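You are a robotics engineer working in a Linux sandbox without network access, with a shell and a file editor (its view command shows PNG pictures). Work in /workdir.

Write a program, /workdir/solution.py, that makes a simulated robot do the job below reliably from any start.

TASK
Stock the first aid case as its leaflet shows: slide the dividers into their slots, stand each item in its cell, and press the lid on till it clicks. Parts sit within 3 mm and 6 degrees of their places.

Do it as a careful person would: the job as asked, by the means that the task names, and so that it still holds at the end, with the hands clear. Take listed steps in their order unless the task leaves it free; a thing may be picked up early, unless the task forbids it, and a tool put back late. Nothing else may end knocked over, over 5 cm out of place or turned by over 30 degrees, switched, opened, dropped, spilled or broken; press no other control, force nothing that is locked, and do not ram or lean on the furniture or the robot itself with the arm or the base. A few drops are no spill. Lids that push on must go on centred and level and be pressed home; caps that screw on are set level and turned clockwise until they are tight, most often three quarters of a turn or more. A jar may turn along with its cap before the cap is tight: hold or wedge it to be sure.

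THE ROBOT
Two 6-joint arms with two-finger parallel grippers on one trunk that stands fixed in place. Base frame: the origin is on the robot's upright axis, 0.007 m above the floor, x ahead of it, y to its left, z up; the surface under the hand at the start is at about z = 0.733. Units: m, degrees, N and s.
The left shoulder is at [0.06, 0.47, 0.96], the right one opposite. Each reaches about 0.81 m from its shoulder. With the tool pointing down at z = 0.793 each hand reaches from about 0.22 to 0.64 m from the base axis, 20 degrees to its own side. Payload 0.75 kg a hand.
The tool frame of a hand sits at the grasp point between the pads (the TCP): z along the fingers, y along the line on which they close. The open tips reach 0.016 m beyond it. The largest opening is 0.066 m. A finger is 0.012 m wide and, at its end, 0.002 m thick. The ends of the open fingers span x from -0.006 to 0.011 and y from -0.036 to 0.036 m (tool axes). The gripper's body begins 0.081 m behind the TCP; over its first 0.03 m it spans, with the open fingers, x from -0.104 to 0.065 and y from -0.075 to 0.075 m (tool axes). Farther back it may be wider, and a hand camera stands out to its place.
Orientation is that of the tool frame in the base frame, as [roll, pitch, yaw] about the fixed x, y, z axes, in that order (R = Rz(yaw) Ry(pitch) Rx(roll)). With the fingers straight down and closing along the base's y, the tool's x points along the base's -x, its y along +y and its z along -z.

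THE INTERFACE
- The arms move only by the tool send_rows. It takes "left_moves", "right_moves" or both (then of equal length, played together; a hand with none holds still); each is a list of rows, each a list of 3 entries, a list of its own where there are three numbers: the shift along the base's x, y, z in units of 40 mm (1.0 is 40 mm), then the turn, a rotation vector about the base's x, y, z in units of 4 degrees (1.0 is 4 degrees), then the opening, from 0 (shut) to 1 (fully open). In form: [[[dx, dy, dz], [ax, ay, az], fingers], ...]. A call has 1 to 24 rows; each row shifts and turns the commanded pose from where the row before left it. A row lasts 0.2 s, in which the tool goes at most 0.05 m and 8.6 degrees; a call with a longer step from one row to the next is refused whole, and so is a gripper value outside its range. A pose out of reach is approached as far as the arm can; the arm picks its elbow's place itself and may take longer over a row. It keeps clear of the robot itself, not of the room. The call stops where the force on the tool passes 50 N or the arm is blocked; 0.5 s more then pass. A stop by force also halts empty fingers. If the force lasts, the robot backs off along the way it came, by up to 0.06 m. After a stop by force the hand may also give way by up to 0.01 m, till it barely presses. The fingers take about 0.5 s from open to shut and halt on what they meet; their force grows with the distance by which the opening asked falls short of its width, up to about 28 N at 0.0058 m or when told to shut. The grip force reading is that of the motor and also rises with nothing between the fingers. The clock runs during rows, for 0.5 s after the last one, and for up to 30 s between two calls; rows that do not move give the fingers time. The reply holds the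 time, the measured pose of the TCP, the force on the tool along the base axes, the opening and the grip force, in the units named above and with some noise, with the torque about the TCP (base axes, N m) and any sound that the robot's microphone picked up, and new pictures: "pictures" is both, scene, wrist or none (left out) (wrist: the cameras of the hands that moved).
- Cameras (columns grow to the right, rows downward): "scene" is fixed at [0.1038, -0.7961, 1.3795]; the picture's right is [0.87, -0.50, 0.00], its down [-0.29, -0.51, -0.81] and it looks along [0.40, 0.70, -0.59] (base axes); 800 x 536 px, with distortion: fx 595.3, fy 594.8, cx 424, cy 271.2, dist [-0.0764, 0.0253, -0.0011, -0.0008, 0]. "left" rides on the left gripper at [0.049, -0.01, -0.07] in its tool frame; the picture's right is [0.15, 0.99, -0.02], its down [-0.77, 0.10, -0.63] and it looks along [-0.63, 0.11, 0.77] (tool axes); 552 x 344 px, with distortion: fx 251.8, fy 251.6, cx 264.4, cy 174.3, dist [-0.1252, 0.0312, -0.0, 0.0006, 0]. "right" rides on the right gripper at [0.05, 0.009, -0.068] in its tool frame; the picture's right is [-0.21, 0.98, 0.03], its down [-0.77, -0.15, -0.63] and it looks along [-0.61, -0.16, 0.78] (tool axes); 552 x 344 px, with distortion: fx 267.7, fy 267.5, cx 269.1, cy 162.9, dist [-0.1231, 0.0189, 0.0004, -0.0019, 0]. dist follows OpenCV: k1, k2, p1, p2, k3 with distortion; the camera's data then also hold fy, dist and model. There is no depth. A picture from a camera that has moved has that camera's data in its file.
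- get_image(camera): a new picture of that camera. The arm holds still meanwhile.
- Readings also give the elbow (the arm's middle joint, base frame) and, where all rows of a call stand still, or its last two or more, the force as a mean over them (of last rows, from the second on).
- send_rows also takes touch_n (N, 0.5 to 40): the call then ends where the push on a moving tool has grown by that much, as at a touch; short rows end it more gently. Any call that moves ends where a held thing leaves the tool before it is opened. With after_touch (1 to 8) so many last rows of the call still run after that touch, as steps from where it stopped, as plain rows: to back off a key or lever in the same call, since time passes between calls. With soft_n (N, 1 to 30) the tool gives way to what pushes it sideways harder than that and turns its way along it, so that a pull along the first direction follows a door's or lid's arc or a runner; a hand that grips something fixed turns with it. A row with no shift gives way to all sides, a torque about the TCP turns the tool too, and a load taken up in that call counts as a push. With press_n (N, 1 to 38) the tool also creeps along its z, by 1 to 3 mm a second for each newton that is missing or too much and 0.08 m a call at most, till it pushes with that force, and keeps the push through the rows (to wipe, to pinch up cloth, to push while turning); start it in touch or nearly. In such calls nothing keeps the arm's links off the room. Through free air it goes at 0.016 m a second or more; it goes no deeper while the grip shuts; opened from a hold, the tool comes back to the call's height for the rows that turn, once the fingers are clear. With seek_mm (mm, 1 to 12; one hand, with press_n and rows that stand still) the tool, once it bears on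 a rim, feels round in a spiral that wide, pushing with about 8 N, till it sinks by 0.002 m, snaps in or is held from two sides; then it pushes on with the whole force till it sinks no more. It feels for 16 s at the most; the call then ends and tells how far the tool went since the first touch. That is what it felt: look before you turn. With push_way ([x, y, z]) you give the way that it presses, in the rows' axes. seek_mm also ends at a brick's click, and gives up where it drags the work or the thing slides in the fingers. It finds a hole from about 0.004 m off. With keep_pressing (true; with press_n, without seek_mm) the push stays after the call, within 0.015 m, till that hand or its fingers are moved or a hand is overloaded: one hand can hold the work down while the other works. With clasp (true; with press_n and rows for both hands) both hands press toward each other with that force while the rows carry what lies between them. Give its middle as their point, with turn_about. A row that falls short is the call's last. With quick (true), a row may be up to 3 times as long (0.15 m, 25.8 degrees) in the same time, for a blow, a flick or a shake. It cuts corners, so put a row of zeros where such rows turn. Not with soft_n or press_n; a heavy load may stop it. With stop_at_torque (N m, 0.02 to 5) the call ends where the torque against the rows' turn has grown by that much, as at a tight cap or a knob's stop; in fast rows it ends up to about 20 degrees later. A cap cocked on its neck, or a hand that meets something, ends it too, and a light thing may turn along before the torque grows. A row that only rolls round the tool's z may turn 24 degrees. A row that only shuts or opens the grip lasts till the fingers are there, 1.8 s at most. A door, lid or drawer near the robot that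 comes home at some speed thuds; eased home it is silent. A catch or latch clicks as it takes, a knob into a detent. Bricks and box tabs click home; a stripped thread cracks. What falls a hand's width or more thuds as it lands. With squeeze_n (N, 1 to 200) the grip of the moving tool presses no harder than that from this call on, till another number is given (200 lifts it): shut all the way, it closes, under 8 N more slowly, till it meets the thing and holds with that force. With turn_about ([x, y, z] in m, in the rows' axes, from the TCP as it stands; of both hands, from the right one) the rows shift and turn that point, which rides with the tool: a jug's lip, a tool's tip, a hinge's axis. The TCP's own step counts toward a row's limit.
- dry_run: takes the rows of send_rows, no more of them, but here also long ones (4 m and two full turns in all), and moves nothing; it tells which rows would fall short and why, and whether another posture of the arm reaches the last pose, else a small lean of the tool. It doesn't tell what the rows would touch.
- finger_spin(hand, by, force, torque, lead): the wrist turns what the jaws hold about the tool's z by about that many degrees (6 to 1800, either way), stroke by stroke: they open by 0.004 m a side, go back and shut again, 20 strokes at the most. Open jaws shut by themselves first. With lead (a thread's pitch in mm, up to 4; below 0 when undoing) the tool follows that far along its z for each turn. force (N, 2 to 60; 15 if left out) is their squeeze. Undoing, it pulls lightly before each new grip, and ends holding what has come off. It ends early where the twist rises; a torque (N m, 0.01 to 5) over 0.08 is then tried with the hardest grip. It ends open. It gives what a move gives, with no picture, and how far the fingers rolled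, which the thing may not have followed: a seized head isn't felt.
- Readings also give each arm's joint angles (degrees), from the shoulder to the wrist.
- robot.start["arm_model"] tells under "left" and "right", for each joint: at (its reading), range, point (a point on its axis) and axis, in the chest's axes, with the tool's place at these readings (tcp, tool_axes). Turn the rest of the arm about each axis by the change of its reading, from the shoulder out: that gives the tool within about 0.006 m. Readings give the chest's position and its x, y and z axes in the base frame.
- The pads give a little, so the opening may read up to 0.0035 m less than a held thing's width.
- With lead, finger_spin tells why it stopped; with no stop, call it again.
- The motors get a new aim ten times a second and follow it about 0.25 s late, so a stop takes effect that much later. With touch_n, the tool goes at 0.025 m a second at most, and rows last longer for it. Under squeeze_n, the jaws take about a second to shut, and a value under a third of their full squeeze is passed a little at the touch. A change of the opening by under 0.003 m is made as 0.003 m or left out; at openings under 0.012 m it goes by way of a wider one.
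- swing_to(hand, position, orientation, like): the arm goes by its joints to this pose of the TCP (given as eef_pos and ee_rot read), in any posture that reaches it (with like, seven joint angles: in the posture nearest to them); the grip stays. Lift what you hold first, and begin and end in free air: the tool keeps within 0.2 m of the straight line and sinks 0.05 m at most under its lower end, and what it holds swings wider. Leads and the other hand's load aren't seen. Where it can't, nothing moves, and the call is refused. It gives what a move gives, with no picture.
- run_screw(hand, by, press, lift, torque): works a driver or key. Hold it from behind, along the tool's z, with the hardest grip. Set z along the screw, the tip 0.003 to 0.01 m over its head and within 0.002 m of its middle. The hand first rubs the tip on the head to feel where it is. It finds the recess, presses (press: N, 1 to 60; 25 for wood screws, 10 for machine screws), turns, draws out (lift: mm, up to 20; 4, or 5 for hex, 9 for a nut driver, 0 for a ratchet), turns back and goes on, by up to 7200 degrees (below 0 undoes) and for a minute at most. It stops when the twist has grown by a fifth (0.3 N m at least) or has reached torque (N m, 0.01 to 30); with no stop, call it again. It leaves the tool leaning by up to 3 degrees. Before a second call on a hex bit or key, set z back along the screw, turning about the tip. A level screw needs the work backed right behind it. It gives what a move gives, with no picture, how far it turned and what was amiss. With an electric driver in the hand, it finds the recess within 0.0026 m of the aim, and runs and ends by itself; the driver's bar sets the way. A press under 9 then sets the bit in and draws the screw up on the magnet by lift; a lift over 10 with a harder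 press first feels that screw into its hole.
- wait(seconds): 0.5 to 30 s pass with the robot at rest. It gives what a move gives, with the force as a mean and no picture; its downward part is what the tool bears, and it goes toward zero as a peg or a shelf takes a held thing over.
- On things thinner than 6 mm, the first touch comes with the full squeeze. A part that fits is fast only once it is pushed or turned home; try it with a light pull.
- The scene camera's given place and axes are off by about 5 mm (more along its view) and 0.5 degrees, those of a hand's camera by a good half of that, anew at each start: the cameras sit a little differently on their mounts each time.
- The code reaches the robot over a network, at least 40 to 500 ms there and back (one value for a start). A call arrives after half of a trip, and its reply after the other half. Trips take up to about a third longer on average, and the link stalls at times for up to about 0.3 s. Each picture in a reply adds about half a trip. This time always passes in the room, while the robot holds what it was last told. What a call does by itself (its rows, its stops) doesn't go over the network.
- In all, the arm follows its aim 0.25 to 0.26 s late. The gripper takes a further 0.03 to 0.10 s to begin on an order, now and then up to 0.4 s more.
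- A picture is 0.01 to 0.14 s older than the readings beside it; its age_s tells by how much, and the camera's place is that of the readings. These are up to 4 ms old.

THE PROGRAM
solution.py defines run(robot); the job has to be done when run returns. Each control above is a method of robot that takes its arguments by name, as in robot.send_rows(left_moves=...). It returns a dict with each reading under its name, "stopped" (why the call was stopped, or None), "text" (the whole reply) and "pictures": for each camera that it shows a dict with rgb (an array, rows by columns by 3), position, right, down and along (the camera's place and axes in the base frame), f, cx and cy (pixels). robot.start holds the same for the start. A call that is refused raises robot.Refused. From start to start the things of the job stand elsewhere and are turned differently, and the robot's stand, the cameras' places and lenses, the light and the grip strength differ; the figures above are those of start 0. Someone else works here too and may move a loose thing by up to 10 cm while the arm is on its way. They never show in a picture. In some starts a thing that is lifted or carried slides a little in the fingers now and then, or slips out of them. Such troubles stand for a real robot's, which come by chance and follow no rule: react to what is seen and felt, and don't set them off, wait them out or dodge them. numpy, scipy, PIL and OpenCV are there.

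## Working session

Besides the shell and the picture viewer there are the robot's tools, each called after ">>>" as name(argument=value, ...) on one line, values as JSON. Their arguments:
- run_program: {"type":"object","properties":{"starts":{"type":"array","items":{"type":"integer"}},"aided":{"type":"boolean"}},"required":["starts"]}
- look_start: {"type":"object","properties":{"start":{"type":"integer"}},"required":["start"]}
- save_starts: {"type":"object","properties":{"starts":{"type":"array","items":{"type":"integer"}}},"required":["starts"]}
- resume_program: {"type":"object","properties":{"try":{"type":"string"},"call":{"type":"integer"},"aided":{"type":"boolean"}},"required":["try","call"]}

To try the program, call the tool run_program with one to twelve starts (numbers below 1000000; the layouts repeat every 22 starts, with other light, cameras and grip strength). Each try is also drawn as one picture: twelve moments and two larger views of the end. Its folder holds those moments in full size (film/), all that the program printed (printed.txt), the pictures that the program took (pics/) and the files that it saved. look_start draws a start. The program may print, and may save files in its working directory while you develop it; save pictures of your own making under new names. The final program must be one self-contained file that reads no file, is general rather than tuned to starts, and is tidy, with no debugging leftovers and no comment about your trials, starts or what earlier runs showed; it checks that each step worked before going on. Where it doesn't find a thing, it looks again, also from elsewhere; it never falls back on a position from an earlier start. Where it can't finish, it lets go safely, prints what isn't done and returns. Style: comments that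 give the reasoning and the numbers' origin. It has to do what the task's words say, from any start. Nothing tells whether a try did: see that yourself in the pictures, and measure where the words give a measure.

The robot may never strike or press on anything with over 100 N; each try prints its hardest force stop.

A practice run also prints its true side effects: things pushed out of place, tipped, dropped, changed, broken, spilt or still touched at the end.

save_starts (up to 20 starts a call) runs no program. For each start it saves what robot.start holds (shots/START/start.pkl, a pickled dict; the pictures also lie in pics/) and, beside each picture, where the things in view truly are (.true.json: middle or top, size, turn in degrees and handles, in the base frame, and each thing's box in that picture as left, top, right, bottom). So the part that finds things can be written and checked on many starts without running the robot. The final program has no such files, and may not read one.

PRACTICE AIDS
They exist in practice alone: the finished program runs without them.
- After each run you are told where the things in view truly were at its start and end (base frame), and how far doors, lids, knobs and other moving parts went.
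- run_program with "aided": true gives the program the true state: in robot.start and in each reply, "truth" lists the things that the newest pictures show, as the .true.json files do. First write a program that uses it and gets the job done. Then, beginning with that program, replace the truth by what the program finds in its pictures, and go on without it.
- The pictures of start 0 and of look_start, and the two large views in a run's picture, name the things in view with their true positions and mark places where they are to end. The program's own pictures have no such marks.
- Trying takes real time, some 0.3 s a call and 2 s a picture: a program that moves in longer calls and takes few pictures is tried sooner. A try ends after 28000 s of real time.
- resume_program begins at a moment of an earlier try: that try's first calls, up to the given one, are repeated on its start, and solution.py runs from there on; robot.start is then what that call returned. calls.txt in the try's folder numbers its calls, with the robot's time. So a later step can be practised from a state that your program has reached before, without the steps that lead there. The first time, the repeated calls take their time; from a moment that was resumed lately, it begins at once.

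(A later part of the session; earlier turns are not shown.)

>>> run_program(starts=[176,197,198,199], aided=true)

```text
start 176: the program ran to its end; ended at 1488 s after 611 calls; force stops 4, the hardest at 50 N; side effects: none; picture: runs/054_start176/film.png
truly, at the start (base frame, m): first aid case middle [0.492, 0.014, 0.751], turned -85.0 degrees; case divider middle [0.328, -0.207, 0.759], turned -82.0 degrees; case divider middle [0.338, -0.269, 0.759], turned 93.0 degrees; case divider middle [0.34, -0.345, 0.759], turned 95.0 degrees; case divider middle [0.345, -0.409, 0.759], turned -87.0 degrees; case divider middle [0.397, -0.212, 0.759], turned 95.0 degrees; case divider middle [0.409, -0.285, 0.759], turned 99.0 degrees; case divider middle [0.382, -0.326, 0.759], turned 91.0 degrees; case divider middle [0.413, -0.404, 0.759], turned 95.0 degrees; eye wash bottle middle [0.325, 0.208, 0.77], turned -135.0 degrees; burn gel jar middle [0.336, 0.39, 0.764], turned 94.0 degrees; bandage strip box middle [0.482, 0.225, 0.769], turned -83.0 degrees; gauze pad box middle [0.456, 0.418, 0.765], turned -165.0 degrees; elastic bandage middle [0.407, 0.246, 0.764]; exam glove box middle [0.476, 0.319, 0.767], turned 62.0 degrees; iodine bottle middle [0.388, 0.347, 0.771], turned -101.0 degrees
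truly, at the end (base frame, m): first aid case middle [0.417, 0.008, 0.751], turned -38.0 degrees; case divider middle [0.438, 0.036, 0.761], turned -38.0 degrees; case divider middle [0.478, 0.005, 0.761], turned 142.0 degrees; case divider middle [0.454, -0.065, 0.761], turned 142.0 degrees; case divider middle [0.375, -0.004, 0.761], turned -38.0 degrees; case divider middle [0.4, 0.067, 0.761], turned 142.0 degrees; case divider middle [0.517, -0.026, 0.761], turned 142.0 degrees; case divider middle [0.395, -0.019, 0.761], turned 142.0 degrees; case divider middle [0.336, 0.027, 0.761], turned 142.0 degrees; eye wash bottle middle [0.317, 0.043, 0.773], turned -143.0 degrees; burn gel jar middle [0.357, 0.012, 0.767], turned 85.0 degrees; bandage strip box middle [0.385, -0.011, 0.772], turned -39.0 degrees; gauze pad box middle [0.424, -0.043, 0.768], turned 141.0 degrees; elastic bandage middle [0.473, -0.081, 0.766]; exam glove box middle [0.37, 0.089, 0.77], turned -38.0 degrees; iodine bottle middle [0.419, 0.051, 0.774], turned -143.0 degrees
Trying again, as the iodine bottle has slipped from the fingers.
Trying again, as the right arm was stopped on its way.
Trying again, as the exam glove box has shifted in its cell.
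Trying again, as the right arm was stopped on its way.
Trying again, as the exam glove box has shifted in its cell.
The case is stocked and its lid has clicked home.
calls 611 cpu 138

start 197: the program ran to its end; ended at 1260 s after 486 calls; force stops 0; side effects: none; picture: runs/054_start197/film.png
truly, at the start (base frame, m): first aid case middle [0.478, 0.18, 0.764], turned -90.0 degrees; case divider middle [0.358, -0.052, 0.772], turned 97.0 degrees; case divider middle [0.381, -0.098, 0.772], turned -71.0 degrees; case divider middle [0.362, -0.164, 0.772], turned 83.0 degrees; case divider middle [0.383, -0.242, 0.772], turned -82.0 degrees; case divider middle [0.425, -0.043, 0.772], turned 98.0 degrees; case divider middle [0.434, -0.106, 0.772], turned 97.0 degrees; case divider middle [0.444, -0.18, 0.772], turned 107.0 degrees; case divider middle [0.453, -0.245, 0.772], turned 108.0 degrees; eye wash bottle middle [0.28, 0.399, 0.784], turned -25.0 degrees; burn gel jar middle [0.263, 0.456, 0.778], turned 57.0 degrees; bandage strip box middle [0.366, 0.36, 0.783], turned -82.0 degrees; gauze pad box middle [0.431, 0.562, 0.779], turned -135.0 degrees; elastic bandage middle [0.263, 0.519, 0.777]; exam glove box middle [0.447, 0.496, 0.781], turned -152.0 degrees; iodine bottle middle [0.371, 0.505, 0.785], turned -86.0 degrees
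truly, at the end (base frame, m): first aid case middle [0.374, 0.091, 0.764], turned 11.0 degrees; case divider middle [0.318, 0.115, 0.774], turned -169.0 degrees; case divider middle [0.465, 0.144, 0.774], turned 11.0 degrees; case divider middle [0.416, 0.135, 0.774], turned -169.0 degrees; case divider middle [0.381, 0.056, 0.774], turned 11.0 degrees; case divider middle [0.367, 0.125, 0.774], turned -169.0 degrees; case divider middle [0.307, 0.042, 0.774], turned -169.0 degrees; case divider middle [0.356, 0.051, 0.774], turned -169.0 degrees; case divider middle [0.454, 0.071, 0.774], turned -169.0 degrees; eye wash bottle middle [0.283, 0.036, 0.786], turned 33.0 degrees; burn gel jar middle [0.331, 0.046, 0.78], turned 43.0 degrees; bandage strip box middle [0.367, 0.053, 0.785], turned 11.0 degrees; gauze pad box middle [0.417, 0.063, 0.781], turned -169.0 degrees; elastic bandage middle [0.479, 0.075, 0.779]; exam glove box middle [0.281, 0.108, 0.783], turned -169.0 degrees; iodine bottle middle [0.343, 0.119, 0.787], turned -176.0 degrees
The case is stocked and its lid has clicked home.
calls 486 cpu 94

start 198: the program ran to its end; ended at 1486 s after 560 calls; force stops 0; side effects: none; picture: runs/054_start198/film.png
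truly, at the start (base frame, m): first aid case middle [0.492, 0.014, 0.751], turned -85.0 degrees; case divider middle [0.328, -0.207, 0.759], turned -82.0 degrees; case divider middle [0.338, -0.269, 0.759], turned 93.0 degrees; case divider middle [0.34, -0.345, 0.759], turned 95.0 degrees; case divider middle [0.345, -0.409, 0.759], turned -87.0 degrees; case divider middle [0.397, -0.212, 0.759], turned 95.0 degrees; case divider middle [0.409, -0.285, 0.759], turned 99.0 degrees; case divider middle [0.382, -0.326, 0.759], turned 91.0 degrees; case divider middle [0.413, -0.404, 0.759], turned 95.0 degrees; eye wash bottle middle [0.325, 0.208, 0.77], turned -135.0 degrees; burn gel jar middle [0.336, 0.39, 0.764], turned 94.0 degrees; bandage strip box middle [0.482, 0.225, 0.769], turned -83.0 degrees; gauze pad box middle [0.456, 0.418, 0.765], turned -165.0 degrees; elastic bandage middle [0.407, 0.246, 0.764]; exam glove box middle [0.476, 0.319, 0.767], turned 62.0 degrees; iodine bottle middle [0.388, 0.347, 0.771], turned -101.0 degrees
truly, at the end (base frame, m): first aid case middle [0.349, 0.014, 0.751], turned -86.0 degrees; case divider middle [0.384, 0.017, 0.761], turned -86.0 degrees; case divider middle [0.309, 0.087, 0.761], turned -86.0 degrees; case divider middle [0.32, -0.063, 0.761], turned 94.0 degrees; case divider middle [0.38, 0.066, 0.761], turned 94.0 degrees; case divider middle [0.315, 0.012, 0.761], turned -86.0 degrees; case divider middle [0.391, -0.083, 0.761], turned 94.0 degrees; case divider middle [0.313, 0.037, 0.761], turned 94.0 degrees; case divider middle [0.388, -0.034, 0.761], turned -86.0 degrees; eye wash bottle middle [0.308, 0.111, 0.773], turned -151.0 degrees; burn gel jar middle [0.311, 0.061, 0.767],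 turned 37.0 degrees; bandage strip box middle [0.313, 0.026, 0.772], turned -86.0 degrees; gauze pad box middle [0.318, -0.025, 0.768], turned 94.0 degrees; elastic bandage middle [0.321, -0.087, 0.766]; exam glove box middle [0.379, 0.104, 0.77], turned -86.0 degrees; iodine bottle middle [0.382, 0.042, 0.774], turned -175.0 degrees
Trying again, as the divider is not where it was.
Trying again, as the divider is not where it was.
Trying again, as no grip takes the divider to its place.
The case is stocked and its lid has clicked home.
calls 560 cpu 231

start 199: the program ran to its end; ended at 1186 s after 500 calls; force stops 0; side effects: none; picture: runs/054_start199/film.png
truly, at the start (base frame, m): first aid case middle [0.57, 0.122, 0.762], turned -92.0 degrees; case divider middle [0.451, -0.14, 0.77], turned 96.0 degrees; case divider middle [0.449, -0.166, 0.77], turned 86.0 degrees; case divider middle [0.461, -0.231, 0.77], turned 91.0 degrees; case divider middle [0.454, -0.275, 0.77], turned 107.0 degrees; case divider middle [0.497, -0.115, 0.77], turned 76.0 degrees; case divider middle [0.525, -0.19, 0.77], turned 96.0 degrees; case divider middle [0.517, -0.25, 0.77], turned 99.0 degrees; case divider middle [0.509, -0.313, 0.77], turned 77.0 degrees; eye wash bottle middle [0.414, 0.307, 0.782], turned 93.0 degrees; burn gel jar middle [0.464, 0.512, 0.776], turned 8.0 degrees; bandage strip box middle [0.59, 0.335, 0.781], turned 110.0 degrees; gauze pad box middle [0.579, 0.403, 0.777], turned -169.0 degrees; elastic bandage middle [0.48, 0.444, 0.775]; exam glove box middle [0.551, 0.527, 0.779], turned 168.0 degrees; iodine bottle middle [0.483, 0.375, 0.783], turned 132.0 degrees
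truly, at the end (base frame, m): first aid case middle [0.451, 0.035, 0.762], turned 4.0 degrees; case divider middle [0.428, -0.002, 0.772], turned -176.0 degrees; case divider middle [0.453, 0.0, 0.772], turned -176.0 degrees; case divider middle [0.398, 0.067, 0.772], turned -176.0 degrees; case divider middle [0.528, 0.006, 0.772], turned -176.0 degrees; case divider middle [0.448, 0.071, 0.772], turned -176.0 degrees; case divider middle [0.548, 0.077, 0.772], turned -176.0 degrees; case divider middle [0.378, -0.005, 0.772], turned -176.0 degrees; case divider middle [0.498, 0.074, 0.772], turned -176.0 degrees; eye wash bottle middle [0.352, -0.007, 0.784], turned 98.0 degrees; burn gel jar middle [0.404, -0.003, 0.778], turned -15.0 degrees; bandage strip box middle [0.441, 0.0, 0.783], turned -176.0 degrees; gauze pad box middle [0.489, 0.003, 0.779], turned -176.0 degrees; elastic bandage middle [0.552, 0.006, 0.777]; exam glove box middle [0.36, 0.065, 0.781], turned -176.0 degrees; iodine bottle middle [0.423, 0.068, 0.785], turned 137.0 degrees
The case is stocked and its lid has clicked home.
calls 500 cpu 103
```

```bash
cd /workdir && python3 sm.py 054 2>&1 | tail -80; python3 t_lidshift.py 054 2>&1 | tail
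```

```text
== 054_start176
  263 STOPPED stopped in row 5 (left hand): the held thing left the tool; the commanded pose is now the measured one | iodine bo l c0.7 L5
  263 SHORT [-25.8 18.4 102.6 -2. 57.3 59.3] | iodine bo l c0.7 L5
  265 MISHAP the iodine bottle has slipped from the fingers | iodine bo l c0.7 L5
  265 SEARCH ['iodine bottle'] [377.9 304.1 894.4] | iodine bo l c0.7 L5
  439 STOPPED stopped in row 5 (right hand): the force on the tool passed its limit at 50 N (the readings are from after the stop); the commanded pose i | lid r c2.5 L10
  439 SHORT [55.4 58.1 47.6 -3.3 62. -84.8] | lid r c2.5 L10
  440 LID FAILED | lid r c2.5 L10
  442 STOPPED stopped in row 3 (right hand): the force on the tool passed its limit at 50 N (the readings are from after the stop); the commanded pose i | lid r c2.5 L10
  442 SHORT [54.9 55.8 45.8 -2.1 65.3 -86.3] | lid r c2.5 L10
  445 MISHAP the right arm was stopped on its way | lid r c2.5 L10
  445 SET DOWN (516.5 -310.2 736.0 y91.4 t0.2) | lid r c2.5 L10
  452 SEAT cold spray can [-0.7 -3. -0.2 -0.1 -0.3 -0. ] s0.59 c0.89 | lid r c2.5 L10
  452 SEAT alcohol wipe box [-5.4 -2.5 -0.4 0.2 -0.4 1.1] s0.59 c0.80 | lid r c2.5 L10
  453 SEAT exam glove box [0.9 -2.4 1.1 -0.8 -0. -0.7] s0.75 c0.87 | lid r c2.5 L10
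  453 SEAT cold spray can [-0.5 -3. -0.5 -0.1 -0.1 -0.1] s0.66 c0.87 | lid r c2.5 L10
  453 SEAT alcohol wipe box [-5.4 -2.5 -0.4 0.2 -0.4 1.1] s0.59 c0.78 | lid r c2.5 L10
  454 SEAT exam glove box [0.3 -2.9 0.3 -1.1 0.8 -1.1] s0.75 c0.86 | lid r c2.5 L10
  454 SEAT cold spray can [-0.4 -2.9 -0.9 -0.2 -0.1 0.2] s0.69 c0.89 | lid r c2.5 L10
  454 SEAT alcohol wipe box [-5.4 -2.6 -0.2 0.2 -0.6 0.1] s0.67 c0.76 | lid r c2.5 L10
  454 UNSEATED exam glove box | lid r c2.5 L10
  454 UNSEATED cold spray can | lid r c2.5 L10
  454 UNSEATED alcohol wipe box | lid r c2.5 L10
  454 MISHAP the exam glove box has shifted in its cell | lid r c2.5 L10
  505 UNSEATED alcohol wipe box | alcohol w r c0.5 L15
  538 STOPPED stopped in row 5 (right hand): the force on the tool passed its limit at 50 N (the readings are from after the stop); the commanded pose i | lid r c2.4 L10
  538 SHORT [55.4 57.2 49.2 -3.3 61.3 -84.5] | lid r c2.4 L10
  539 LID FAILED | lid r c2.4 L10
  541 STOPPED stopped in row 5 (right hand): the force on the tool passed its limit at 50 N (the readings are from after the stop); the commanded pose i | lid r c2.4 L10
  541 SHORT [54.3 56.3 39.8 -0.9 75.2 -84.8] | lid r c2.4 L10
  544 MISHAP the right arm was stopped on its way | lid r c2.4 L10
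  544 SET DOWN (522.4 -307.7 735.5 y91.3 t0.3) | lid r c2.4 L10
  551 SEAT exam glove box [3.6 2.7 -0.2 -0.6 0.2 -0.2] s0.89 c0.81 | lid r c2.4 L10
  551 SEAT cold spray can [2.4 -1. -0.1 -0.7 0.5 0.2] s0.62 c0.88 | lid r c2.4 L10
  552 SEAT exam glove box [3.7 2.6 0.3 -0.3 0.1 -0.2] s0.88 c0.84 | lid r c2.4 L10
  552 SEAT cold spray can [3.2 -1.1 -0.7 -0.8 0.5 0.1] s0.69 c0.84 | lid r c2.4 L10
  553 SEAT exam glove box [3.8 2.6 0.2 -0.3 -0. -0.2] s0.77 c0.84 | lid r c2.4 L10
  553 SEAT cold spray can [3.5 -0.8 -0.9 -0.4 0.2 -0.1] s0.71 c0.87 | lid r c2.4 L10
  553 UNSEATED exam glove box | lid r c2.4 L10
  553 UNSEATED cold spray can | lid r c2.4 L10
  553 MISHAP the exam glove box has shifted in its cell | lid r c2.4 L10
  582 SEAT alcohol wipe box [-4. -0.7 -0.2 -1.1 -0.1 7.6] s0.63 c0.84 | cold spra l c-0.1 L30
  611 FINAL | 
== 054_start197
  486 FINAL ban[-1.7,-0.8] | 
== 054_start198
  85 fit before s0.46 c0.32 n152 | divider r c0.9 L15
  85 MISHAP the divider is not where it was | divider r c0.9 L15
  87 SEARCH ['divider'] [342.6 -190.7 871.4] | divider r c0.9 L15
  181 MISHAP the divider is not where it was | divider r c0.8 L5
  183 SEARCH ['divider'] [293.7 -319. 879.5] | divider r c0.8 L5
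  186 SEARCH ['divider'] [438.9 -305.4 736.6] | divider r c0.8 L5
  189 SEARCH ['divider'] [411.6 325.8 731. ] | divider r c0.8 L5
  220 MISHAP no grip takes the divider to its place | divider r c1.3 L0
  220 SEARCH ['divider'] [391.1 -14.1 862.8] | divider r c1.3 L0
  223 SEARCH ['divider'] [440.9 -307.3 735.1] | divider r c1.3 L0
  307 UNSEATED exam glove box | exam glov l c0.5 L0
  363 UNSEATED cotton ball jar | cotton ba l c0.9 L5
  421 SEAT alcohol wipe box [-0.5 2.3 -0. -0.4 -0.8 -0.1] s0.83 c0.96 | alcohol w l c2.6 L25
  423 UNSEATED alcohol wipe box | alcohol w l c2.6 L25
  440 UNSEATED alcohol wipe box | alcohol w r c-2.3 L0
  560 FINAL ban[-2.0,0.0] | 
== 054_start199
  290 in hand [0.4 -1. -4.6 -1.2 -0.3 -0.1 | exam glov l c0.5 L0
  378 UNSEATED alcohol wipe box | alcohol w l c2.1 L20
  439 in hand [-2.1 0.2 -7.5 0.4 2.8 0.2 | bandage s l c1.6 L10
  500 FINAL gau[-1.8,0.5] | 
054_start176 case 0.5 mean (0.4,0.1) most exa (0.8,-0.8) end bur 1.3 fails 2
054_start197 case 1.2 mean (-0.5,-0.7) most iod (-0.9,-0.9) end ban 1.5 fails 0
054_start198 case 1.1 mean (-0.4,0.4) most gau (-1.0,0.6) end ban 1.8 fails 0
054_start199 case 0.8 mean (-0.1,-0.3) most ela (-0.2,-1.0) end ela 1.6 fails 0
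```

```bash
cd /workdir && cat lg.sh; ./lg.sh 054_start176 422 447 220 | cut -c1-230 | tail -90
```

```text
#!/bin/sh
# lg.sh FOLDER from to
awk -v a=$2 -v b=$3 '$1>=a && $1<=b' /workdir/runs/$1/log.txt | grep -v "TEXT stops so far" | tr -s ' ' | cut -c1-${4:-130}
423 SEAT elastic bandage [-1.2 -0.6 -0.3 -0.1 -0.5 -2.4] s0.74 c0.91
423 truth elastic bandage [ 99.7 -35. 33. ] tilt None yaw 38 mine [ 98.8 -35.7 33.2] tilt 0.5 yaw -17.4
423 fit after (-86.9 34.3 5.8 y-0.1 t0.4) s0.86 c0.78 n88
423 SEAT exam glove box [ 0.4 -0.6 -0.2 -0.4 -0.2 -0.1] s0.86 c0.78
423 truth exam glove box [-87.5 35.7 37. ] tilt 0 yaw 0 mine [-87.1 34.5 36.8] tilt 0.4 yaw -0.1
423 fit after (-25.4 34.5 6.2 y14.7 t0.3) s0.65 c0.88 n103
423 SEAT iodine bottle [-0.2 -0.7 0.2 0.2 0.2 -0.3] s0.65 c0.88
423 truth iodine bottle [-24.9 35.1 41. ] tilt 0 yaw 75 mine [-25.2 34.4 41.1] tilt 0.3 yaw 14.7
423 fit after (23.9 36.1 6.1 y-15.6 t0.6) s0.81 c0.85 n66
423 SEAT cotton ball jar [-1.2 0.7 0.1 0.6 -0.3 -0.6] s0.81 c0.85
423 truth case divider [ 0.1 35.6 28. ] tilt 0 yaw 0 mine [23.8 35.8 33.9] tilt 0.6 yaw -15.6
423 fit after (73.6 33.8 5.8 y-14.9 t0.9) s0.64 c0.91 n92
423 SEAT cold spray can [-1.3 -0.7 -0.2 -0.9 0.2 0.1] s0.64 c0.91
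423 truth case divider [49.3 36. 28. ] tilt 0 yaw 0 mine [73.7 34.4 41.9] tilt 0.9 yaw -14.9
423 fit after (112.5 35.6 6.2 y-0.1 t0.4) s0.74 c0.94 n31
423 SEAT alcohol wipe box [-0.2 0.6 0.2 -0.1 -0.4 -0.1] s0.74 c0.94
423 truth case divider [100.5 35.4 28. ] tilt 0 yaw 0 mine [112.3 35.7 36.2] tilt 0.4 yaw -0.1
423 fit after (-100.8 -34.8 6.1 y-14.8 t0.9) s0.53 c0.98 n142
423 SEAT eye wash bottle [-0.4 0.6 0.1 -0.6 0.8 0.2] s0.53 c0.98
423 truth eye wash bottle [-100.3 -34. 40. ] tilt 0 yaw 75 mine [-100.4 -34.5 40.1] tilt 0.9 yaw -14.8
423 fit after (-49.8 -34.4 6.2 y-15.1 t0.4) s0.75 c0.90 n72
423 SEAT burn gel jar [ 0.4 0.7 0.2 -0. 0.4 -0.1] s0.75 c0.90
423 truth burn gel jar [-49.7 -33.8 34. ] tilt 0 yaw -57 mine [-49.6 -34.4 34. ] tilt 0.4 yaw -15.1
423 fit after (-12.9 -34.4 6.2 y-0.9 t0.7) s0.85 c0.99 n52
423 SEAT bandage strip box [-0.7 0.9 0.2 -0.3 -0.6 -0.9] s0.85 c0.99
423 truth bandage strip box [-13.5 -34.7 39. ] tilt 0 yaw -1 mine [-13.2 -34.2 39.2] tilt 0.7 yaw -0.9
423 fit after (36.7 -35.9 6.3 y0.2 t0.4) s0.79 c0.71 n63
423 SEAT gauze pad box [-1. -0.7 0.3 -0.1 -0.3 0.2] s0.79 c0.71
423 truth gauze pad box [ 36.9 -35.9 35. ] tilt 0 yaw 0 mine [ 36.5 -35.8 35.3] tilt 0.4 yaw 0.2
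424 fit case (412.2 4.0 732.6 y-39.0 t1.1) s0.72 c0.92 n284
424 surprise 1.2
424 fit after (100.0 -36.0 6.1 y-17.7 t1.4) s0.81 c0.93 n68
424 SEAT elastic bandage [-0.6 -0.6 -0.5 -0.7 -1.3 -2.7] s0.81 c0.93
424 truth elastic bandage [ 99.7 -35. 33. ] tilt None yaw 38 mine [ 99.4 -35.7 33. ] tilt 1.4 yaw -17.7
424 fit after (-86.7 34.1 6.1 y-0.2 t0.6) s0.88 c0.82 n150
424 SEAT exam glove box [ 0.6 -0.8 0.1 -0.4 -0.5 -0.2] s0.88 c0.82
424 truth exam glove box [-87.5 35.7 37. ] tilt 0 yaw 0 mine [-86.9 34.3 37.1] tilt 0.6 yaw -0.2
424 fit after (-25.0 34.6 5.8 y15.1 t0.3) s0.62 c0.90 n211
424 SEAT iodine bottle [ 0.2 -0.6 -0.2 0.1 0.3 0.1] s0.62 c0.90
424 truth iodine bottle [-24.9 35.1 41. ] tilt 0 yaw 75 mine [-24.8 34.5 40.7] tilt 0.3 yaw 15.1
424 fit after (24.3 35.9 5.8 y-14.9 t0.5) s0.79 c0.87 n143
424 SEAT cotton ball jar [-0.9 0.6 -0.2 0.3 -0.4 0.1] s0.79 c0.87
424 truth case divider [ 0.1 35.6 28. ] tilt 0 yaw 0 mine [24.1 35.7 33.6] tilt 0.5 yaw -14.9
424 fit after (74.7 34.1 5.4 y-15.6 t0.8) s0.67 c0.88 n166
424 SEAT cold spray can [-0.4 -0.5 -0.6 -0.8 -0.2 -0.6] s0.67 c0.88
424 truth case divider [49.3 36. 28. ] tilt 0 yaw 0 mine [74.6 34.6 41.5] tilt 0.8 yaw -15.6
424 fit after (112.6 35.7 6.1 y-0.0 t0.4) s0.74 c0.92 n32
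424 SEAT alcohol wipe box [-0.1 0.6 0.1 -0.1 -0.4 -0. ] s0.74 c0.92
424 truth case divider [100.5 35.4 28. ] tilt 0 yaw 0 mine [112.4 35.7 36.1] tilt 0.4 yaw -0.0
424 fit after (-100.8 -34.8 6.1 y-14.8 t0.9) s0.53 c0.97 n142
424 SEAT eye wash bottle [-0.4 0.6 0.1 -0.6 0.8 0.2] s0.53 c0.97
424 truth eye wash bottle [-100.3 -34. 40. ] tilt 0 yaw 75 mine [-100.4 -34.5 40.1] tilt 0.9 yaw -14.8
424 fit after (-49.8 -34.8 5.9 y-15.2 t0.7) s0.77 c0.80 n135
424 SEAT burn gel jar [ 0.5 0.5 -0.1 -0.4 0.6 -0.2] s0.77 c0.80
424 truth burn gel jar [-49.7 -33.8 34. ] tilt 0 yaw -57 mine [-49.5 -34.6 33.7] tilt 0.7 yaw -15.2
424 fit after (-12.8 -33.8 6.3 y-0.7 t0.8) s0.85 c0.97 n116
424 SEAT bandage strip box [-0.7 1.1 0.3 0.3 -0.7 -0.7] s0.85 c0.97
424 truth bandage strip box [-13.5 -34.7 39. ] tilt 0 yaw -1 mine [-13.2 -34. 39.3] tilt 0.8 yaw -0.7
424 fit after (37.5 -35.2 5.7 y0.0 t0.9) s0.85 c0.71 n136
424 SEAT gauze pad box [-0.3 -0.4 -0.3 0.5 -0.7 0. ] s0.85 c0.71
424 truth gauze pad box [ 36.9 -35.9 35. ] tilt 0 yaw 0 mine [ 37.2 -35.5 34.7] tilt 0.9 yaw 0.0
424 take lid right (517.2 -309.5 734.4 y91.5 t0.0) cost 2.5 tip [ 0. -2.1 68.2] axis [ 0. -17.4 -98.5]
427 fit before (517.8 -309.8 735.0 y91.5 t0.2) s0.83 c1.00 n181
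427 shift [ 0.6 -0.3 0.6 0.2 -0.1 0. ]
429 fit before (516.5 -310.2 736.0 y91.4 t0.2) s0.87 c1.00 n137
429 shift [-1.2 -0.4 1. -0.4 0.2 -0.2]
430 settle [ 0.6 -0.2 -1.3 -0.4 0.3 -0.2]
431 feel [ 1.6 -0.1 -1.3 -0.4 0.1 -0.2]
433 gap 14.8 33.1
435 fit held (353.2 -51.8 831.7 y140.9 t0.6) s0.84 c1.00 n110
435 in hand [ 0.5 -0.7 0. -0.3 -0.7 -0. ]
435 fit case (414.7 4.1 729.3 y-39.3 t2.6) s0.66 c1.00 n119
435 surprise 3.1
436 fit held (412.4 2.5 818.4 y140.6 t0.4) s0.81 c0.99 n112
436 in hand [ 0.1 -0. -0. 0. 0. -0. ]
436 fit near (412.5 4.6 731.8 y-38.9 t0.4) s0.69 c1.00 n145
436 truth bandage strip box [-13.5 -34.7 39. ] tilt 0 yaw -1 mine [ 1. -0.8 158.2] tilt 0.4 yaw -0.5
438 feel [ 0.8 0.8 1. -0.1 0. -0.1]
439 STOPPED stopped in row 5 (right hand): the force on the tool passed its limit at 50 N (the readings are from after the stop); the commanded pose is now the measured one
439 SHORT [ 55.4 58.1 47.6 -3.3 62. -84.8] 
440 feel [ 1.7 -4.8 -18.1 -2.2 1.8 -0.5]
440 LID FAILED
442 STOPPED stopped in row 3 (right hand): the force on the tool passed its limit at 50 N (the readings are from after the stop); the commanded pose is now the measured one
442 SHORT [ 54.9 55.8 45.8 -2.1 65.3 -86.3] 
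444 draw in [ 55. 46.9 55.7 -2.6 61.8 -85.6] [ 7. 11.7 -8.4] 0.526
445 draw in [ 55.2 38.2 64.9 -3.4 58.9 -84.6] [10.9 15.3 -5.5] 0.493
445 MISHAP the right arm was stopped on its way
445 CHECKPOINT 1 cpu 114
445 SET DOWN (516.5 -310.2 736.0 y91.4 t0.2)
447 feel [ 2.9 1.5 6.1 0.2 -0.5 0.1]
```

```bash
cd /workdir && ./lg.sh 054_start176 524 546 220 | cut -c1-230 | tail -70; echo; ./lg.sh 054_start176 590 611 220 | cut -c1-230 | tail -50
```

```text
524 fit case (412.6 3.7 732.0 y-38.9 t1.0) s0.76 c0.92 n291
524 surprise 1.2
524 fit after (100.0 -36.1 6.0 y-17.4 t1.5) s0.83 c0.92 n68
524 SEAT elastic bandage [-0.6 -0.6 -0.5 -0.8 -1.3 -2.4] s0.83 c0.92
524 truth elastic bandage [ 99.7 -35. 33. ] tilt None yaw 38 mine [ 99.4 -35.7 33. ] tilt 1.5 yaw -17.4
524 fit after (-87.0 34.2 6.6 y0.3 t1.0) s0.86 c0.87 n181
524 SEAT exam glove box [ 0.6 -0.4 0.5 -1. 0.2 0.3] s0.86 c0.87
524 truth exam glove box [-87.5 35.7 37. ] tilt 0 yaw 0 mine [-86.9 34.7 37.5] tilt 1.0 yaw 0.3
524 fit after (-25.2 35.0 6.0 y14.6 t0.6) s0.62 c0.88 n203
524 SEAT iodine bottle [ 0. -0.3 -0. 0.4 0.4 -0.4] s0.62 c0.88
524 truth iodine bottle [-24.9 35.1 41. ] tilt 0 yaw 75 mine [-25. 34.8 40.9] tilt 0.6 yaw 14.6
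524 fit after (24.4 34.2 6.0 y-14.9 t1.0) s0.78 c0.87 n147
524 SEAT cotton ball jar [-0.9 -1.4 0. 0.8 -0.6 0.1] s0.78 c0.87
524 truth case divider [ 0.1 35.6 28. ] tilt 0 yaw 0 mine [24.1 33.7 33.9] tilt 1.0 yaw -14.9
524 fit after (75.6 34.5 5.2 y-15.3 t1.0) s0.63 c0.88 n161
524 SEAT cold spray can [ 0.2 -0.1 -0.8 -0.8 -0.6 -0.3] s0.63 c0.88
524 truth case divider [49.9 35.2 28. ] tilt 0 yaw 0 mine [75.2 35. 41.3] tilt 1.0 yaw -15.3
524 fit after (112.2 35.6 6.2 y178.8 t0.5) s0.71 c0.91 n33
524 SEAT alcohol wipe box [-0.5 0.6 0.2 -0.2 -0.4 -1.2] s0.71 c0.91
524 truth case divider [100.5 35.4 28. ] tilt 0 yaw 0 mine [112. 35.7 36.2] tilt 0.5 yaw -1.2
524 fit after (-100.4 -34.8 6.0 y-15.1 t0.6) s0.49 c0.95 n138
524 SEAT eye wash bottle [-0. 0.5 -0. -0.2 0.6 -0.1] s0.49 c0.95
524 truth eye wash bottle [-100.3 -34. 40. ] tilt 0 yaw 75 mine [-100. -34.6 39.9] tilt 0.6 yaw -15.1
524 fit after (-49.8 -34.2 6.2 y-14.6 t0.4) s0.75 c0.89 n139
524 SEAT burn gel jar [0.4 0.9 0.2 0. 0.4 0.4] s0.75 c0.89
524 truth burn gel jar [-49.1 -34.6 34. ] tilt 0 yaw -57 mine [-49.6 -34.2 34.1] tilt 0.4 yaw -14.6
524 fit after (-13.3 -34.0 6.2 y-0.4 t0.3) s0.83 c0.98 n127
524 SEAT bandage strip box [-1. 1. 0.2 0.2 -0.3 -0.4] s0.83 c0.98
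524 truth bandage strip box [-13.5 -34.7 39. ] tilt 0 yaw -1 mine [-13.5 -34.1 39.2] tilt 0.3 yaw -0.4
524 fit after (37.3 -35.2 6.0 y-0.1 t0.8) s0.85 c0.67 n132
524 SEAT gauze pad box [-0.6 -0.3 0. 0.4 -0.7 -0.1] s0.85 c0.67
524 truth gauze pad box [ 36.9 -35.9 35. ] tilt 0 yaw -1 mine [ 36.9 -35.4 35. ] tilt 0.8 yaw -0.1
524 take lid right (516.5 -310.2 736.0 y91.4 t0.2) cost 2.4 tip [ 0. -2.1 68.2] axis [ 0. -17.4 -98.5]
527 fit before (522.6 -308.0 736.0 y91.4 t0.4) s0.78 c1.00 n189
527 shift [ 6.1 2.2 -0.1 0.1 0.2 -0. ]
529 fit before (522.4 -307.7 735.5 y91.3 t0.3) s0.86 c1.00 n141
529 shift [-0.2 0.3 -0.5 -0.1 -0.2 -0.1]
530 feel [-0.1 -0.9 0.3 0.1 0.2 -0. ]
532 gap 15.9 32.5
534 fit held (354.8 -52.5 833.7 y141.2 t0.5) s0.86 c0.99 n123
534 in hand [-0.4 -1. 0.2 -0.3 -0.3 0.1]
534 fit case (411.6 7.0 728.7 y-39.2 t2.7) s0.71 c1.00 n120
534 surprise 3.4
535 fit held (415.5 -1.0 820.4 y140.5 t0.3) s0.84 c0.99 n124
535 in hand [ 0. -0. -0. 0. 0. 0.]
535 fit near (412.6 4.0 732.3 y-39.1 t0.5) s0.64 c0.98 n150
535 truth bandage strip box [-13.5 -34.7 39. ] tilt 0 yaw -1 mine [ 6. -1.1 159.7] tilt 0.3 yaw -0.3
537 feel [ 1.5 0.3 2.6 -0.1 0.1 -0.2]
538 STOPPED stopped in row 5 (right hand): the force on the tool passed its limit at 50 N (the readings are from after the stop); the commanded pose is now the measured one
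538 SHORT [ 55.4 57.2 49.2 -3.3 61.3 -84.5] 
539 feel [ 0.5 -5.2 -19.1 -2.3 1.7 -0.3]
539 LID FAILED
541 STOPPED stopped in row 5 (right hand): the force on the tool passed its limit at 50 N (the readings are from after the stop); the commanded pose is now the measured one
541 SHORT [ 54.3 56.3 39.8 -0.9 75.2 -84.8] 
543 draw in [ 54.5 49.1 45.5 -0.4 76.1 -85.2] [13.2 19.9 -5.2] 0.536
544 draw in [ 54.5 42.1 51.4 0.2 76.9 -85.8] [12.2 17.5 -4.9] 0.510
544 MISHAP the right arm was stopped on its way
544 CHECKPOINT 1 cpu 127
544 SET DOWN (522.4 -307.7 735.5 y91.3 t0.3)
546 feel [ 0.7 -0.4 1.8 0.1 -0.3 0.3]

590 settle [-0.2 -0.2 -0.1 -0.1 0. -0.1]
591 feel [-0.2 -0.8 -0.9 -0.2 0.1 -0.1]
593 gap 15.9 32.7
595 fit held (354.4 6.9 832.0 y-38.5 t1.3) s0.85 c1.00 n117
595 in hand [ 0.8 2.1 -1.1 1.1 -0.4 0.1]
595 fit case (411.5 4.9 731.9 y-39.1 t1.3) s0.72 c1.00 n173
595 surprise 1.8
596 fit held (411.6 2.0 819.9 y-39.2 t0.2) s0.86 c1.00 n118
596 in hand [-0. 0. 0. 0. -0. -0.]
596 fit near (412.2 4.6 733.2 y-39.0 t0.2) s0.66 c1.00 n99
596 truth bandage strip box [-13.5 -34.7 39. ] tilt 0 yaw -1 mine [ 0.8 -2.2 158.2] tilt 0.1 yaw -0.2
598 feel [-0.2 -0.5 -3.1 -0.2 0.2 0.1]
599 feel [ 0.7 -0.7 1.6 0. -0.3 0.2]
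600 feel [ 0.1 -1.5 -2. -0.2 -0.1 0. ]
601 settle [ 0.4 -0.7 0.4 -0.2 -0.1 0. ]
601 lid [ 3.4 1.9 11.4 -3.1 1.4 0. ] [-0.7 -0.9 -1.5]
602 feel [ -1.5 -1.1 -10.5 -0.8 0.4 0.1]
602 lid [-2. -4.9 -0.4 -3.9 1.4 0.1] [27.4 34.7 -9.6]
603 feel [ 0.5 -0.2 2.8 0.2 -0.2 -0.4]
603 lid [-0.9 -0.8 1.8 0.3 -0. -0.4] [14.1 18.3 -5.8]
604 feel [-0.8 0.2 3.6 0.1 -0.2 -0.1]
604 lid [-0.6 -0. -0.4 0.2 -0.1 -0.1] [-10.9 -13.7 -0.3]
605 press 12 [ 6.5 6.7 12.4] [415. 0.9 841.5]
606 TEXT heard: snap
606 press 22 [-3.8 -5.3 15.3] [415.8 1.3 840.9]
607 weight 2.63
611 TEXT taken
611 FINAL 
```

```bash
cd /workdir && cat src/45_plan.py
```

```text
# ----------------------------------------------------------------------------
# Planning: what the hand would touch, how to hold a part, and where to put the case
# ----------------------------------------------------------------------------

class Terrain:
    """The heights of all that stands on the table. The hand comes from above, so that is enough."""

    CORNER, CELLS = np.array([0.0, -0.85]), (640, 1130)
    MARGINS = GRID * np.array([1, 2, 4, 8, 16])

    def __init__(self, ground, things):
        heights = np.full(self.CELLS, ground, np.float32)
        for window, tops in map(self.patch, things):
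            heights[window] = np.maximum(heights[window], tops)
        self.bare, self.levels = heights <= np.float32(ground), []
        for growth in np.diff(self.MARGINS, prepend=0):
            disc = cv2.getStructuringElement(cv2.MORPH_ELLIPSE, (2 * round(growth / GRID) + 1,) * 2)
            heights = cv2.dilate(heights, disc) + np.float32(growth)
            self.levels.append(heights.ravel())

    @classmethod
    def cells(cls, points):
        return np.clip(((points[..., :2] - cls.CORNER) / GRID + 0.5).astype(int), 0, np.subtract(cls.CELLS, 1))

    @classmethod
    @functools.lru_cache(maxsize=64)
    def patch(cls, thing):
        cells = cls.cells(carry(thing.frame, thing.corners))
        window = tuple(map(slice, cells.min(0), cells.max(0) + 1))
        places = np.moveaxis(np.mgrid[window], 0, -1) * GRID + cls.CORNER - thing.place[:2]
        rays = unit(np.dstack([places, np.full(places.shape[:2], -1000)]).reshape(-1, 3))
        eye = thing.place + 1000 * UP
        return window, (eye[2] - cast([thing], eye, rays)[0]).reshape(places.shape[:2])

    def distances(self):
        return (ndimage.distance_transform_edt(self.bare) - ndimage.distance_transform_edt(~self.bare)) * GRID

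    def room(self, frames, points):
        """For each frame, how far these points of it are from all things, as seen from above."""
        cells = self.cells(points @ frames[:, :2, :3].swapaxes(1, 2) + frames[:, None, :2, 3])
        return self.distances[cells[..., 0], cells[..., 1]].min(1)

    def clearance(self, frames, points):
        """For each frame, the widest of the margins by which all these points of it stay clear."""
        frames = np.reshape(frames, (-1, 4, 4)).astype(np.float32)
        moved = (points.astype(np.float32) @ frames[:, :3, :3].swapaxes(1, 2) + frames[:, None, :3, 3]).reshape(-1, 3)
        cells, near = self.cells(moved) @ [self.CELLS[1], 1], np.arange(len(moved))
        out = np.full(len(frames), self.MARGINS[-1])
        for heights, less in zip(self.levels[::-1], [*self.MARGINS[-2::-1], 0]):
            near = near[moved[near, 2] < heights[cells[near]]]
            out[near // len(points)] = less
        return out


def strain(arm, weight, tools):
    """How hard it is on the shoulder to hold this weight in each pose of the tool."""
    return weight * (np.maximum(arm.chain.lever(tools) - EASY_LEVER, 0) / 0.07) ** 2


def effort(arm, part, tools):
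    """How awkward it is to hold the part in each pose of the tool; infinite out of reach.

    Upright holds are the surest, and what has been tried in vain is shunned.
    """
    lean, sideways = lean_of(tools), np.arcsin(np.clip(tools[..., 2, 1], -1, 1))
    out = np.full(lean.shape, np.inf)
    fair = (np.abs(lean) < 53 * DEG) & (np.abs(sideways) < 35 * DEG)
    if fair.any():
        tools = tools[fair]
        slack, roll = arm.chain.slack(tools), arm.chain.angles(tools)[:, 5]
        costs = np.exp(-np.abs(slack) / (6 * DEG)) + 0.3 * (roll / np.pi) ** 2 + strain(arm, part.weight, tools)
        for tried in arm.tried:
            costs += 1.5 * np.exp(-np.sum(((tools - tried) / [0.4, 0.4, 0.4, 0.05]) ** 2, (1, 2)))
        out[fair] = np.where(slack > 0, costs, np.inf)
    return out + (lean / (40 * DEG)) ** 2 + (sideways / (20 * DEG)) ** 2


def grip_costs(arm, part, frame, terrain):
    """For each turn of the part at this pose and each grip, how awkward or cramped that is for the hand."""
    flat = np.ptp(carry(frame, part.corners)[:, 2]) < 10 * MM       # the fingers may then touch the ground
    tools = (raised(frame, 10 * MM * flat) @ part.turns)[:, None] @ part.grips
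    costs = effort(arm, part, tools) + part.drawbacks / 2
    for opening in np.unique(part.openings):
        chosen = np.isfinite(costs) & (part.openings == opening)
        shut = part.widths[part.openings == opening].min() - part.kind.give
        with np.errstate(divide='ignore'):
            costs[chosen] += 2 * MM / terrain.clearance(tools[chosen], arm.skin(opening, shut))
    return costs


Move = collections.namedtuple('Move', 'cost arm thing origin grip width opening goal last')


def plan_move(arms, thing, goal, terrain, stops=()):
    """The first move on the thing's easiest way to the goal. It may be set down at stops to change the grip."""
    frames = [thing.frame, goal, *stops]
    costs = np.array([[grip_costs(arm, thing, frame, terrain) for arm in arms] for frame in frames])
    least = costs.min(2)
    totals, nexts = csgraph.dijkstra(np.array([(row + least).min((1, 2)) for row in least]) + 3,
                                     indices=1, return_predecessors=True)
    after = max(nexts[0], 1)
    arm, grip = np.unravel_index((least[0] + least[after]).argmin(), least.shape[1:])
    origin, goal = (frames[end] @ thing.turns[costs[end, arm, :, grip].argmin()] for end in (0, after))
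    return Move(totals[0], arms[arm], thing, origin, thing.grips[grip], thing.widths[grip],
                thing.openings[grip], goal, after == 1)


def free_places(table, trays, things, borders):
    """The roomiest level places, on the trays or between them."""
    rims, room = (Terrain(0, group).distances for group in (trays, things))
    places = np.moveaxis(np.indices(Terrain.CELLS), 0, -1) * GRID + Terrain.CORNER
    room = np.min([room, 1.5 * np.abs(rims), -1.5 * (places @ borders[:, :2].T + borders[:, 2]).max(2)], 0)
    room = np.minimum(room, 0.09) - 0.02 * places[..., 0]       # of equal ones, the nearest
    while room.max() > 0.04:
        cell = np.unravel_index(room.argmax(), room.shape)
        yield np.r_[places[cell], table + TRAY_FLOOR * (rims[cell] < 0)]
        room[np.linalg.norm(places - places[cell], axis=2) < 0.12] = 0


def part_way(origin, goals, share):
    """Upright poses that lie by this share on the way from the origin to each goal."""
    yaws = yaw_of(origin) + share * wrap(np.arctan2(goals[..., 1, 0], goals[..., 0, 0]) - yaw_of(origin))
    out = origin + share * (goals - origin)
    out[..., :3, :3] = Rotation.from_rotvec(yaws[..., None] * UP).as_matrix()
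    return out


FOOT = np.array([(x, y, 0) for x in np.linspace(-0.128, 0.128, 21) for y in np.linspace(-0.067, 0.067, 11)
                 if abs(x) > 0.127 or abs(y) > 0.066])      # points round the case's foot


def plan_station(case, tasks, terrain, borders):
    """Where to slide the case so that the tasks (arm, seated part) are easiest; None if it may stay.

    The shoulders are so far apart that the far slots are mostly out of the right arm's reach.
    """
    steps = np.arange(-0.24, 0.25, 0.012)
    frames = np.array([upright(*case.place, yaw_of(case.frame) + turn) for turn in np.arange(-30, 91, 6) * DEG])
    frames = frames[:, None].repeat(len(steps) ** 2, 1)
    frames[..., :2, 3] += list(itertools.product(steps, steps))
    frames = frames.reshape(-1, 4, 4)

    def overhang(points):
        moved = points @ frames[:, :2, :3].swapaxes(1, 2) + frames[:, None, :2, 3]
        return (moved @ borders[:, :2].T + borders[:, 2]).max((1, 2))

    frames = frames[overhang(np.zeros((1, 3))) < -0.035]       # its weight stays well over the table
    frames = frames[terrain.room(frames, FOOT) > 8 * MM]
    for share in np.arange(0.2, 1, 0.2):                        # a slide can bend so far round a corner
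        frames = frames[terrain.room(part_way(case.frame, frames, share), FOOT) > -25 * MM]
    costs = (12 * MM / terrain.room(frames, FOOT)) ** 2 + (np.maximum(overhang(FOOT), 0) / 0.05) ** 2
    costs += 2 * np.linalg.norm(frames[:, :3, 3] - case.place, axis=1)
    frames, costs = np.r_[[case.frame], frames], np.r_[-0.6, costs]     # a small gain isn't worth a move
    efforts = np.minimum([least_effort(frames, *task) for task in tasks], 20)
    costs += np.mean(efforts, 0) + np.max(efforts, 0)
    return frames[costs.argmin()] if costs.argmin() else None


def plan_slide(origin, goal, terrain):
    """Poses of the case, some 20 mm or 8 degrees apart, that lead to the goal along the middle of gaps."""
    count = np.ceil(max(np.linalg.norm(step_to(origin, goal).reshape(2, 3), axis=1) / (0.02, 8 * DEG)))
    shifts = np.array([pose((x * MM, y * MM, 0)) for x in range(-14, 15, 2) for y in range(-14, 15, 2)])
    way = [origin]
    for left in np.arange(count, 1, -1):
        frames = shifts @ part_way(way[-1], goal, 1 / left)
        costs = np.exp(-terrain.room(frames, FOOT) / (6 * MM)) + np.sum((shifts[:, :3, 3] / 0.02) ** 2, 1)
        way.append(frames[costs.argmin()])
    return way[1:] + [goal]


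def easiest(costs, arms, thing, goal):
    """The move to this very pose that has the least of the costs (for each arm, turn and grip)."""
    arm, turn, grip = np.unravel_index(np.argmin(costs), np.shape(costs))
    return Move(np.min(costs), arms[arm], thing, thing.frame @ thing.turns[turn], thing.grips[grip],
                thing.widths[grip], thing.openings[grip], goal @ thing.turns[turn], True)


def plan_haul(arms, case, way, terrain):
    """The move that takes the case along the whole way most easily."""
    return easiest([grip_costs(arm, case, case.frame, terrain)
                    + np.max([effort(arm, case, (frame @ case.turns)[:, None] @ case.grips) for frame in way], 0)
                    for arm in arms], arms, case, way[-1])


def plan_shift(arms, thing, goal, terrain):
    """The easiest move that turns the thing no more than it must."""
    return easiest([sum(grip_costs(arm, thing, end, terrain) for end in (thing.frame, goal)) for arm in arms],
                   arms, thing, goal)


def least_effort(frames, arm, part):
    """For each of these poses of the case, the effort of the easiest grip on the seated part."""
    tools = (part.frame @ part.turns[::len(part.turns) // 2, None] @ part.grips[part.plain]).reshape(-1, 4, 4)
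    return effort(arm, part, frames[:, None] @ tools).min(1)
```

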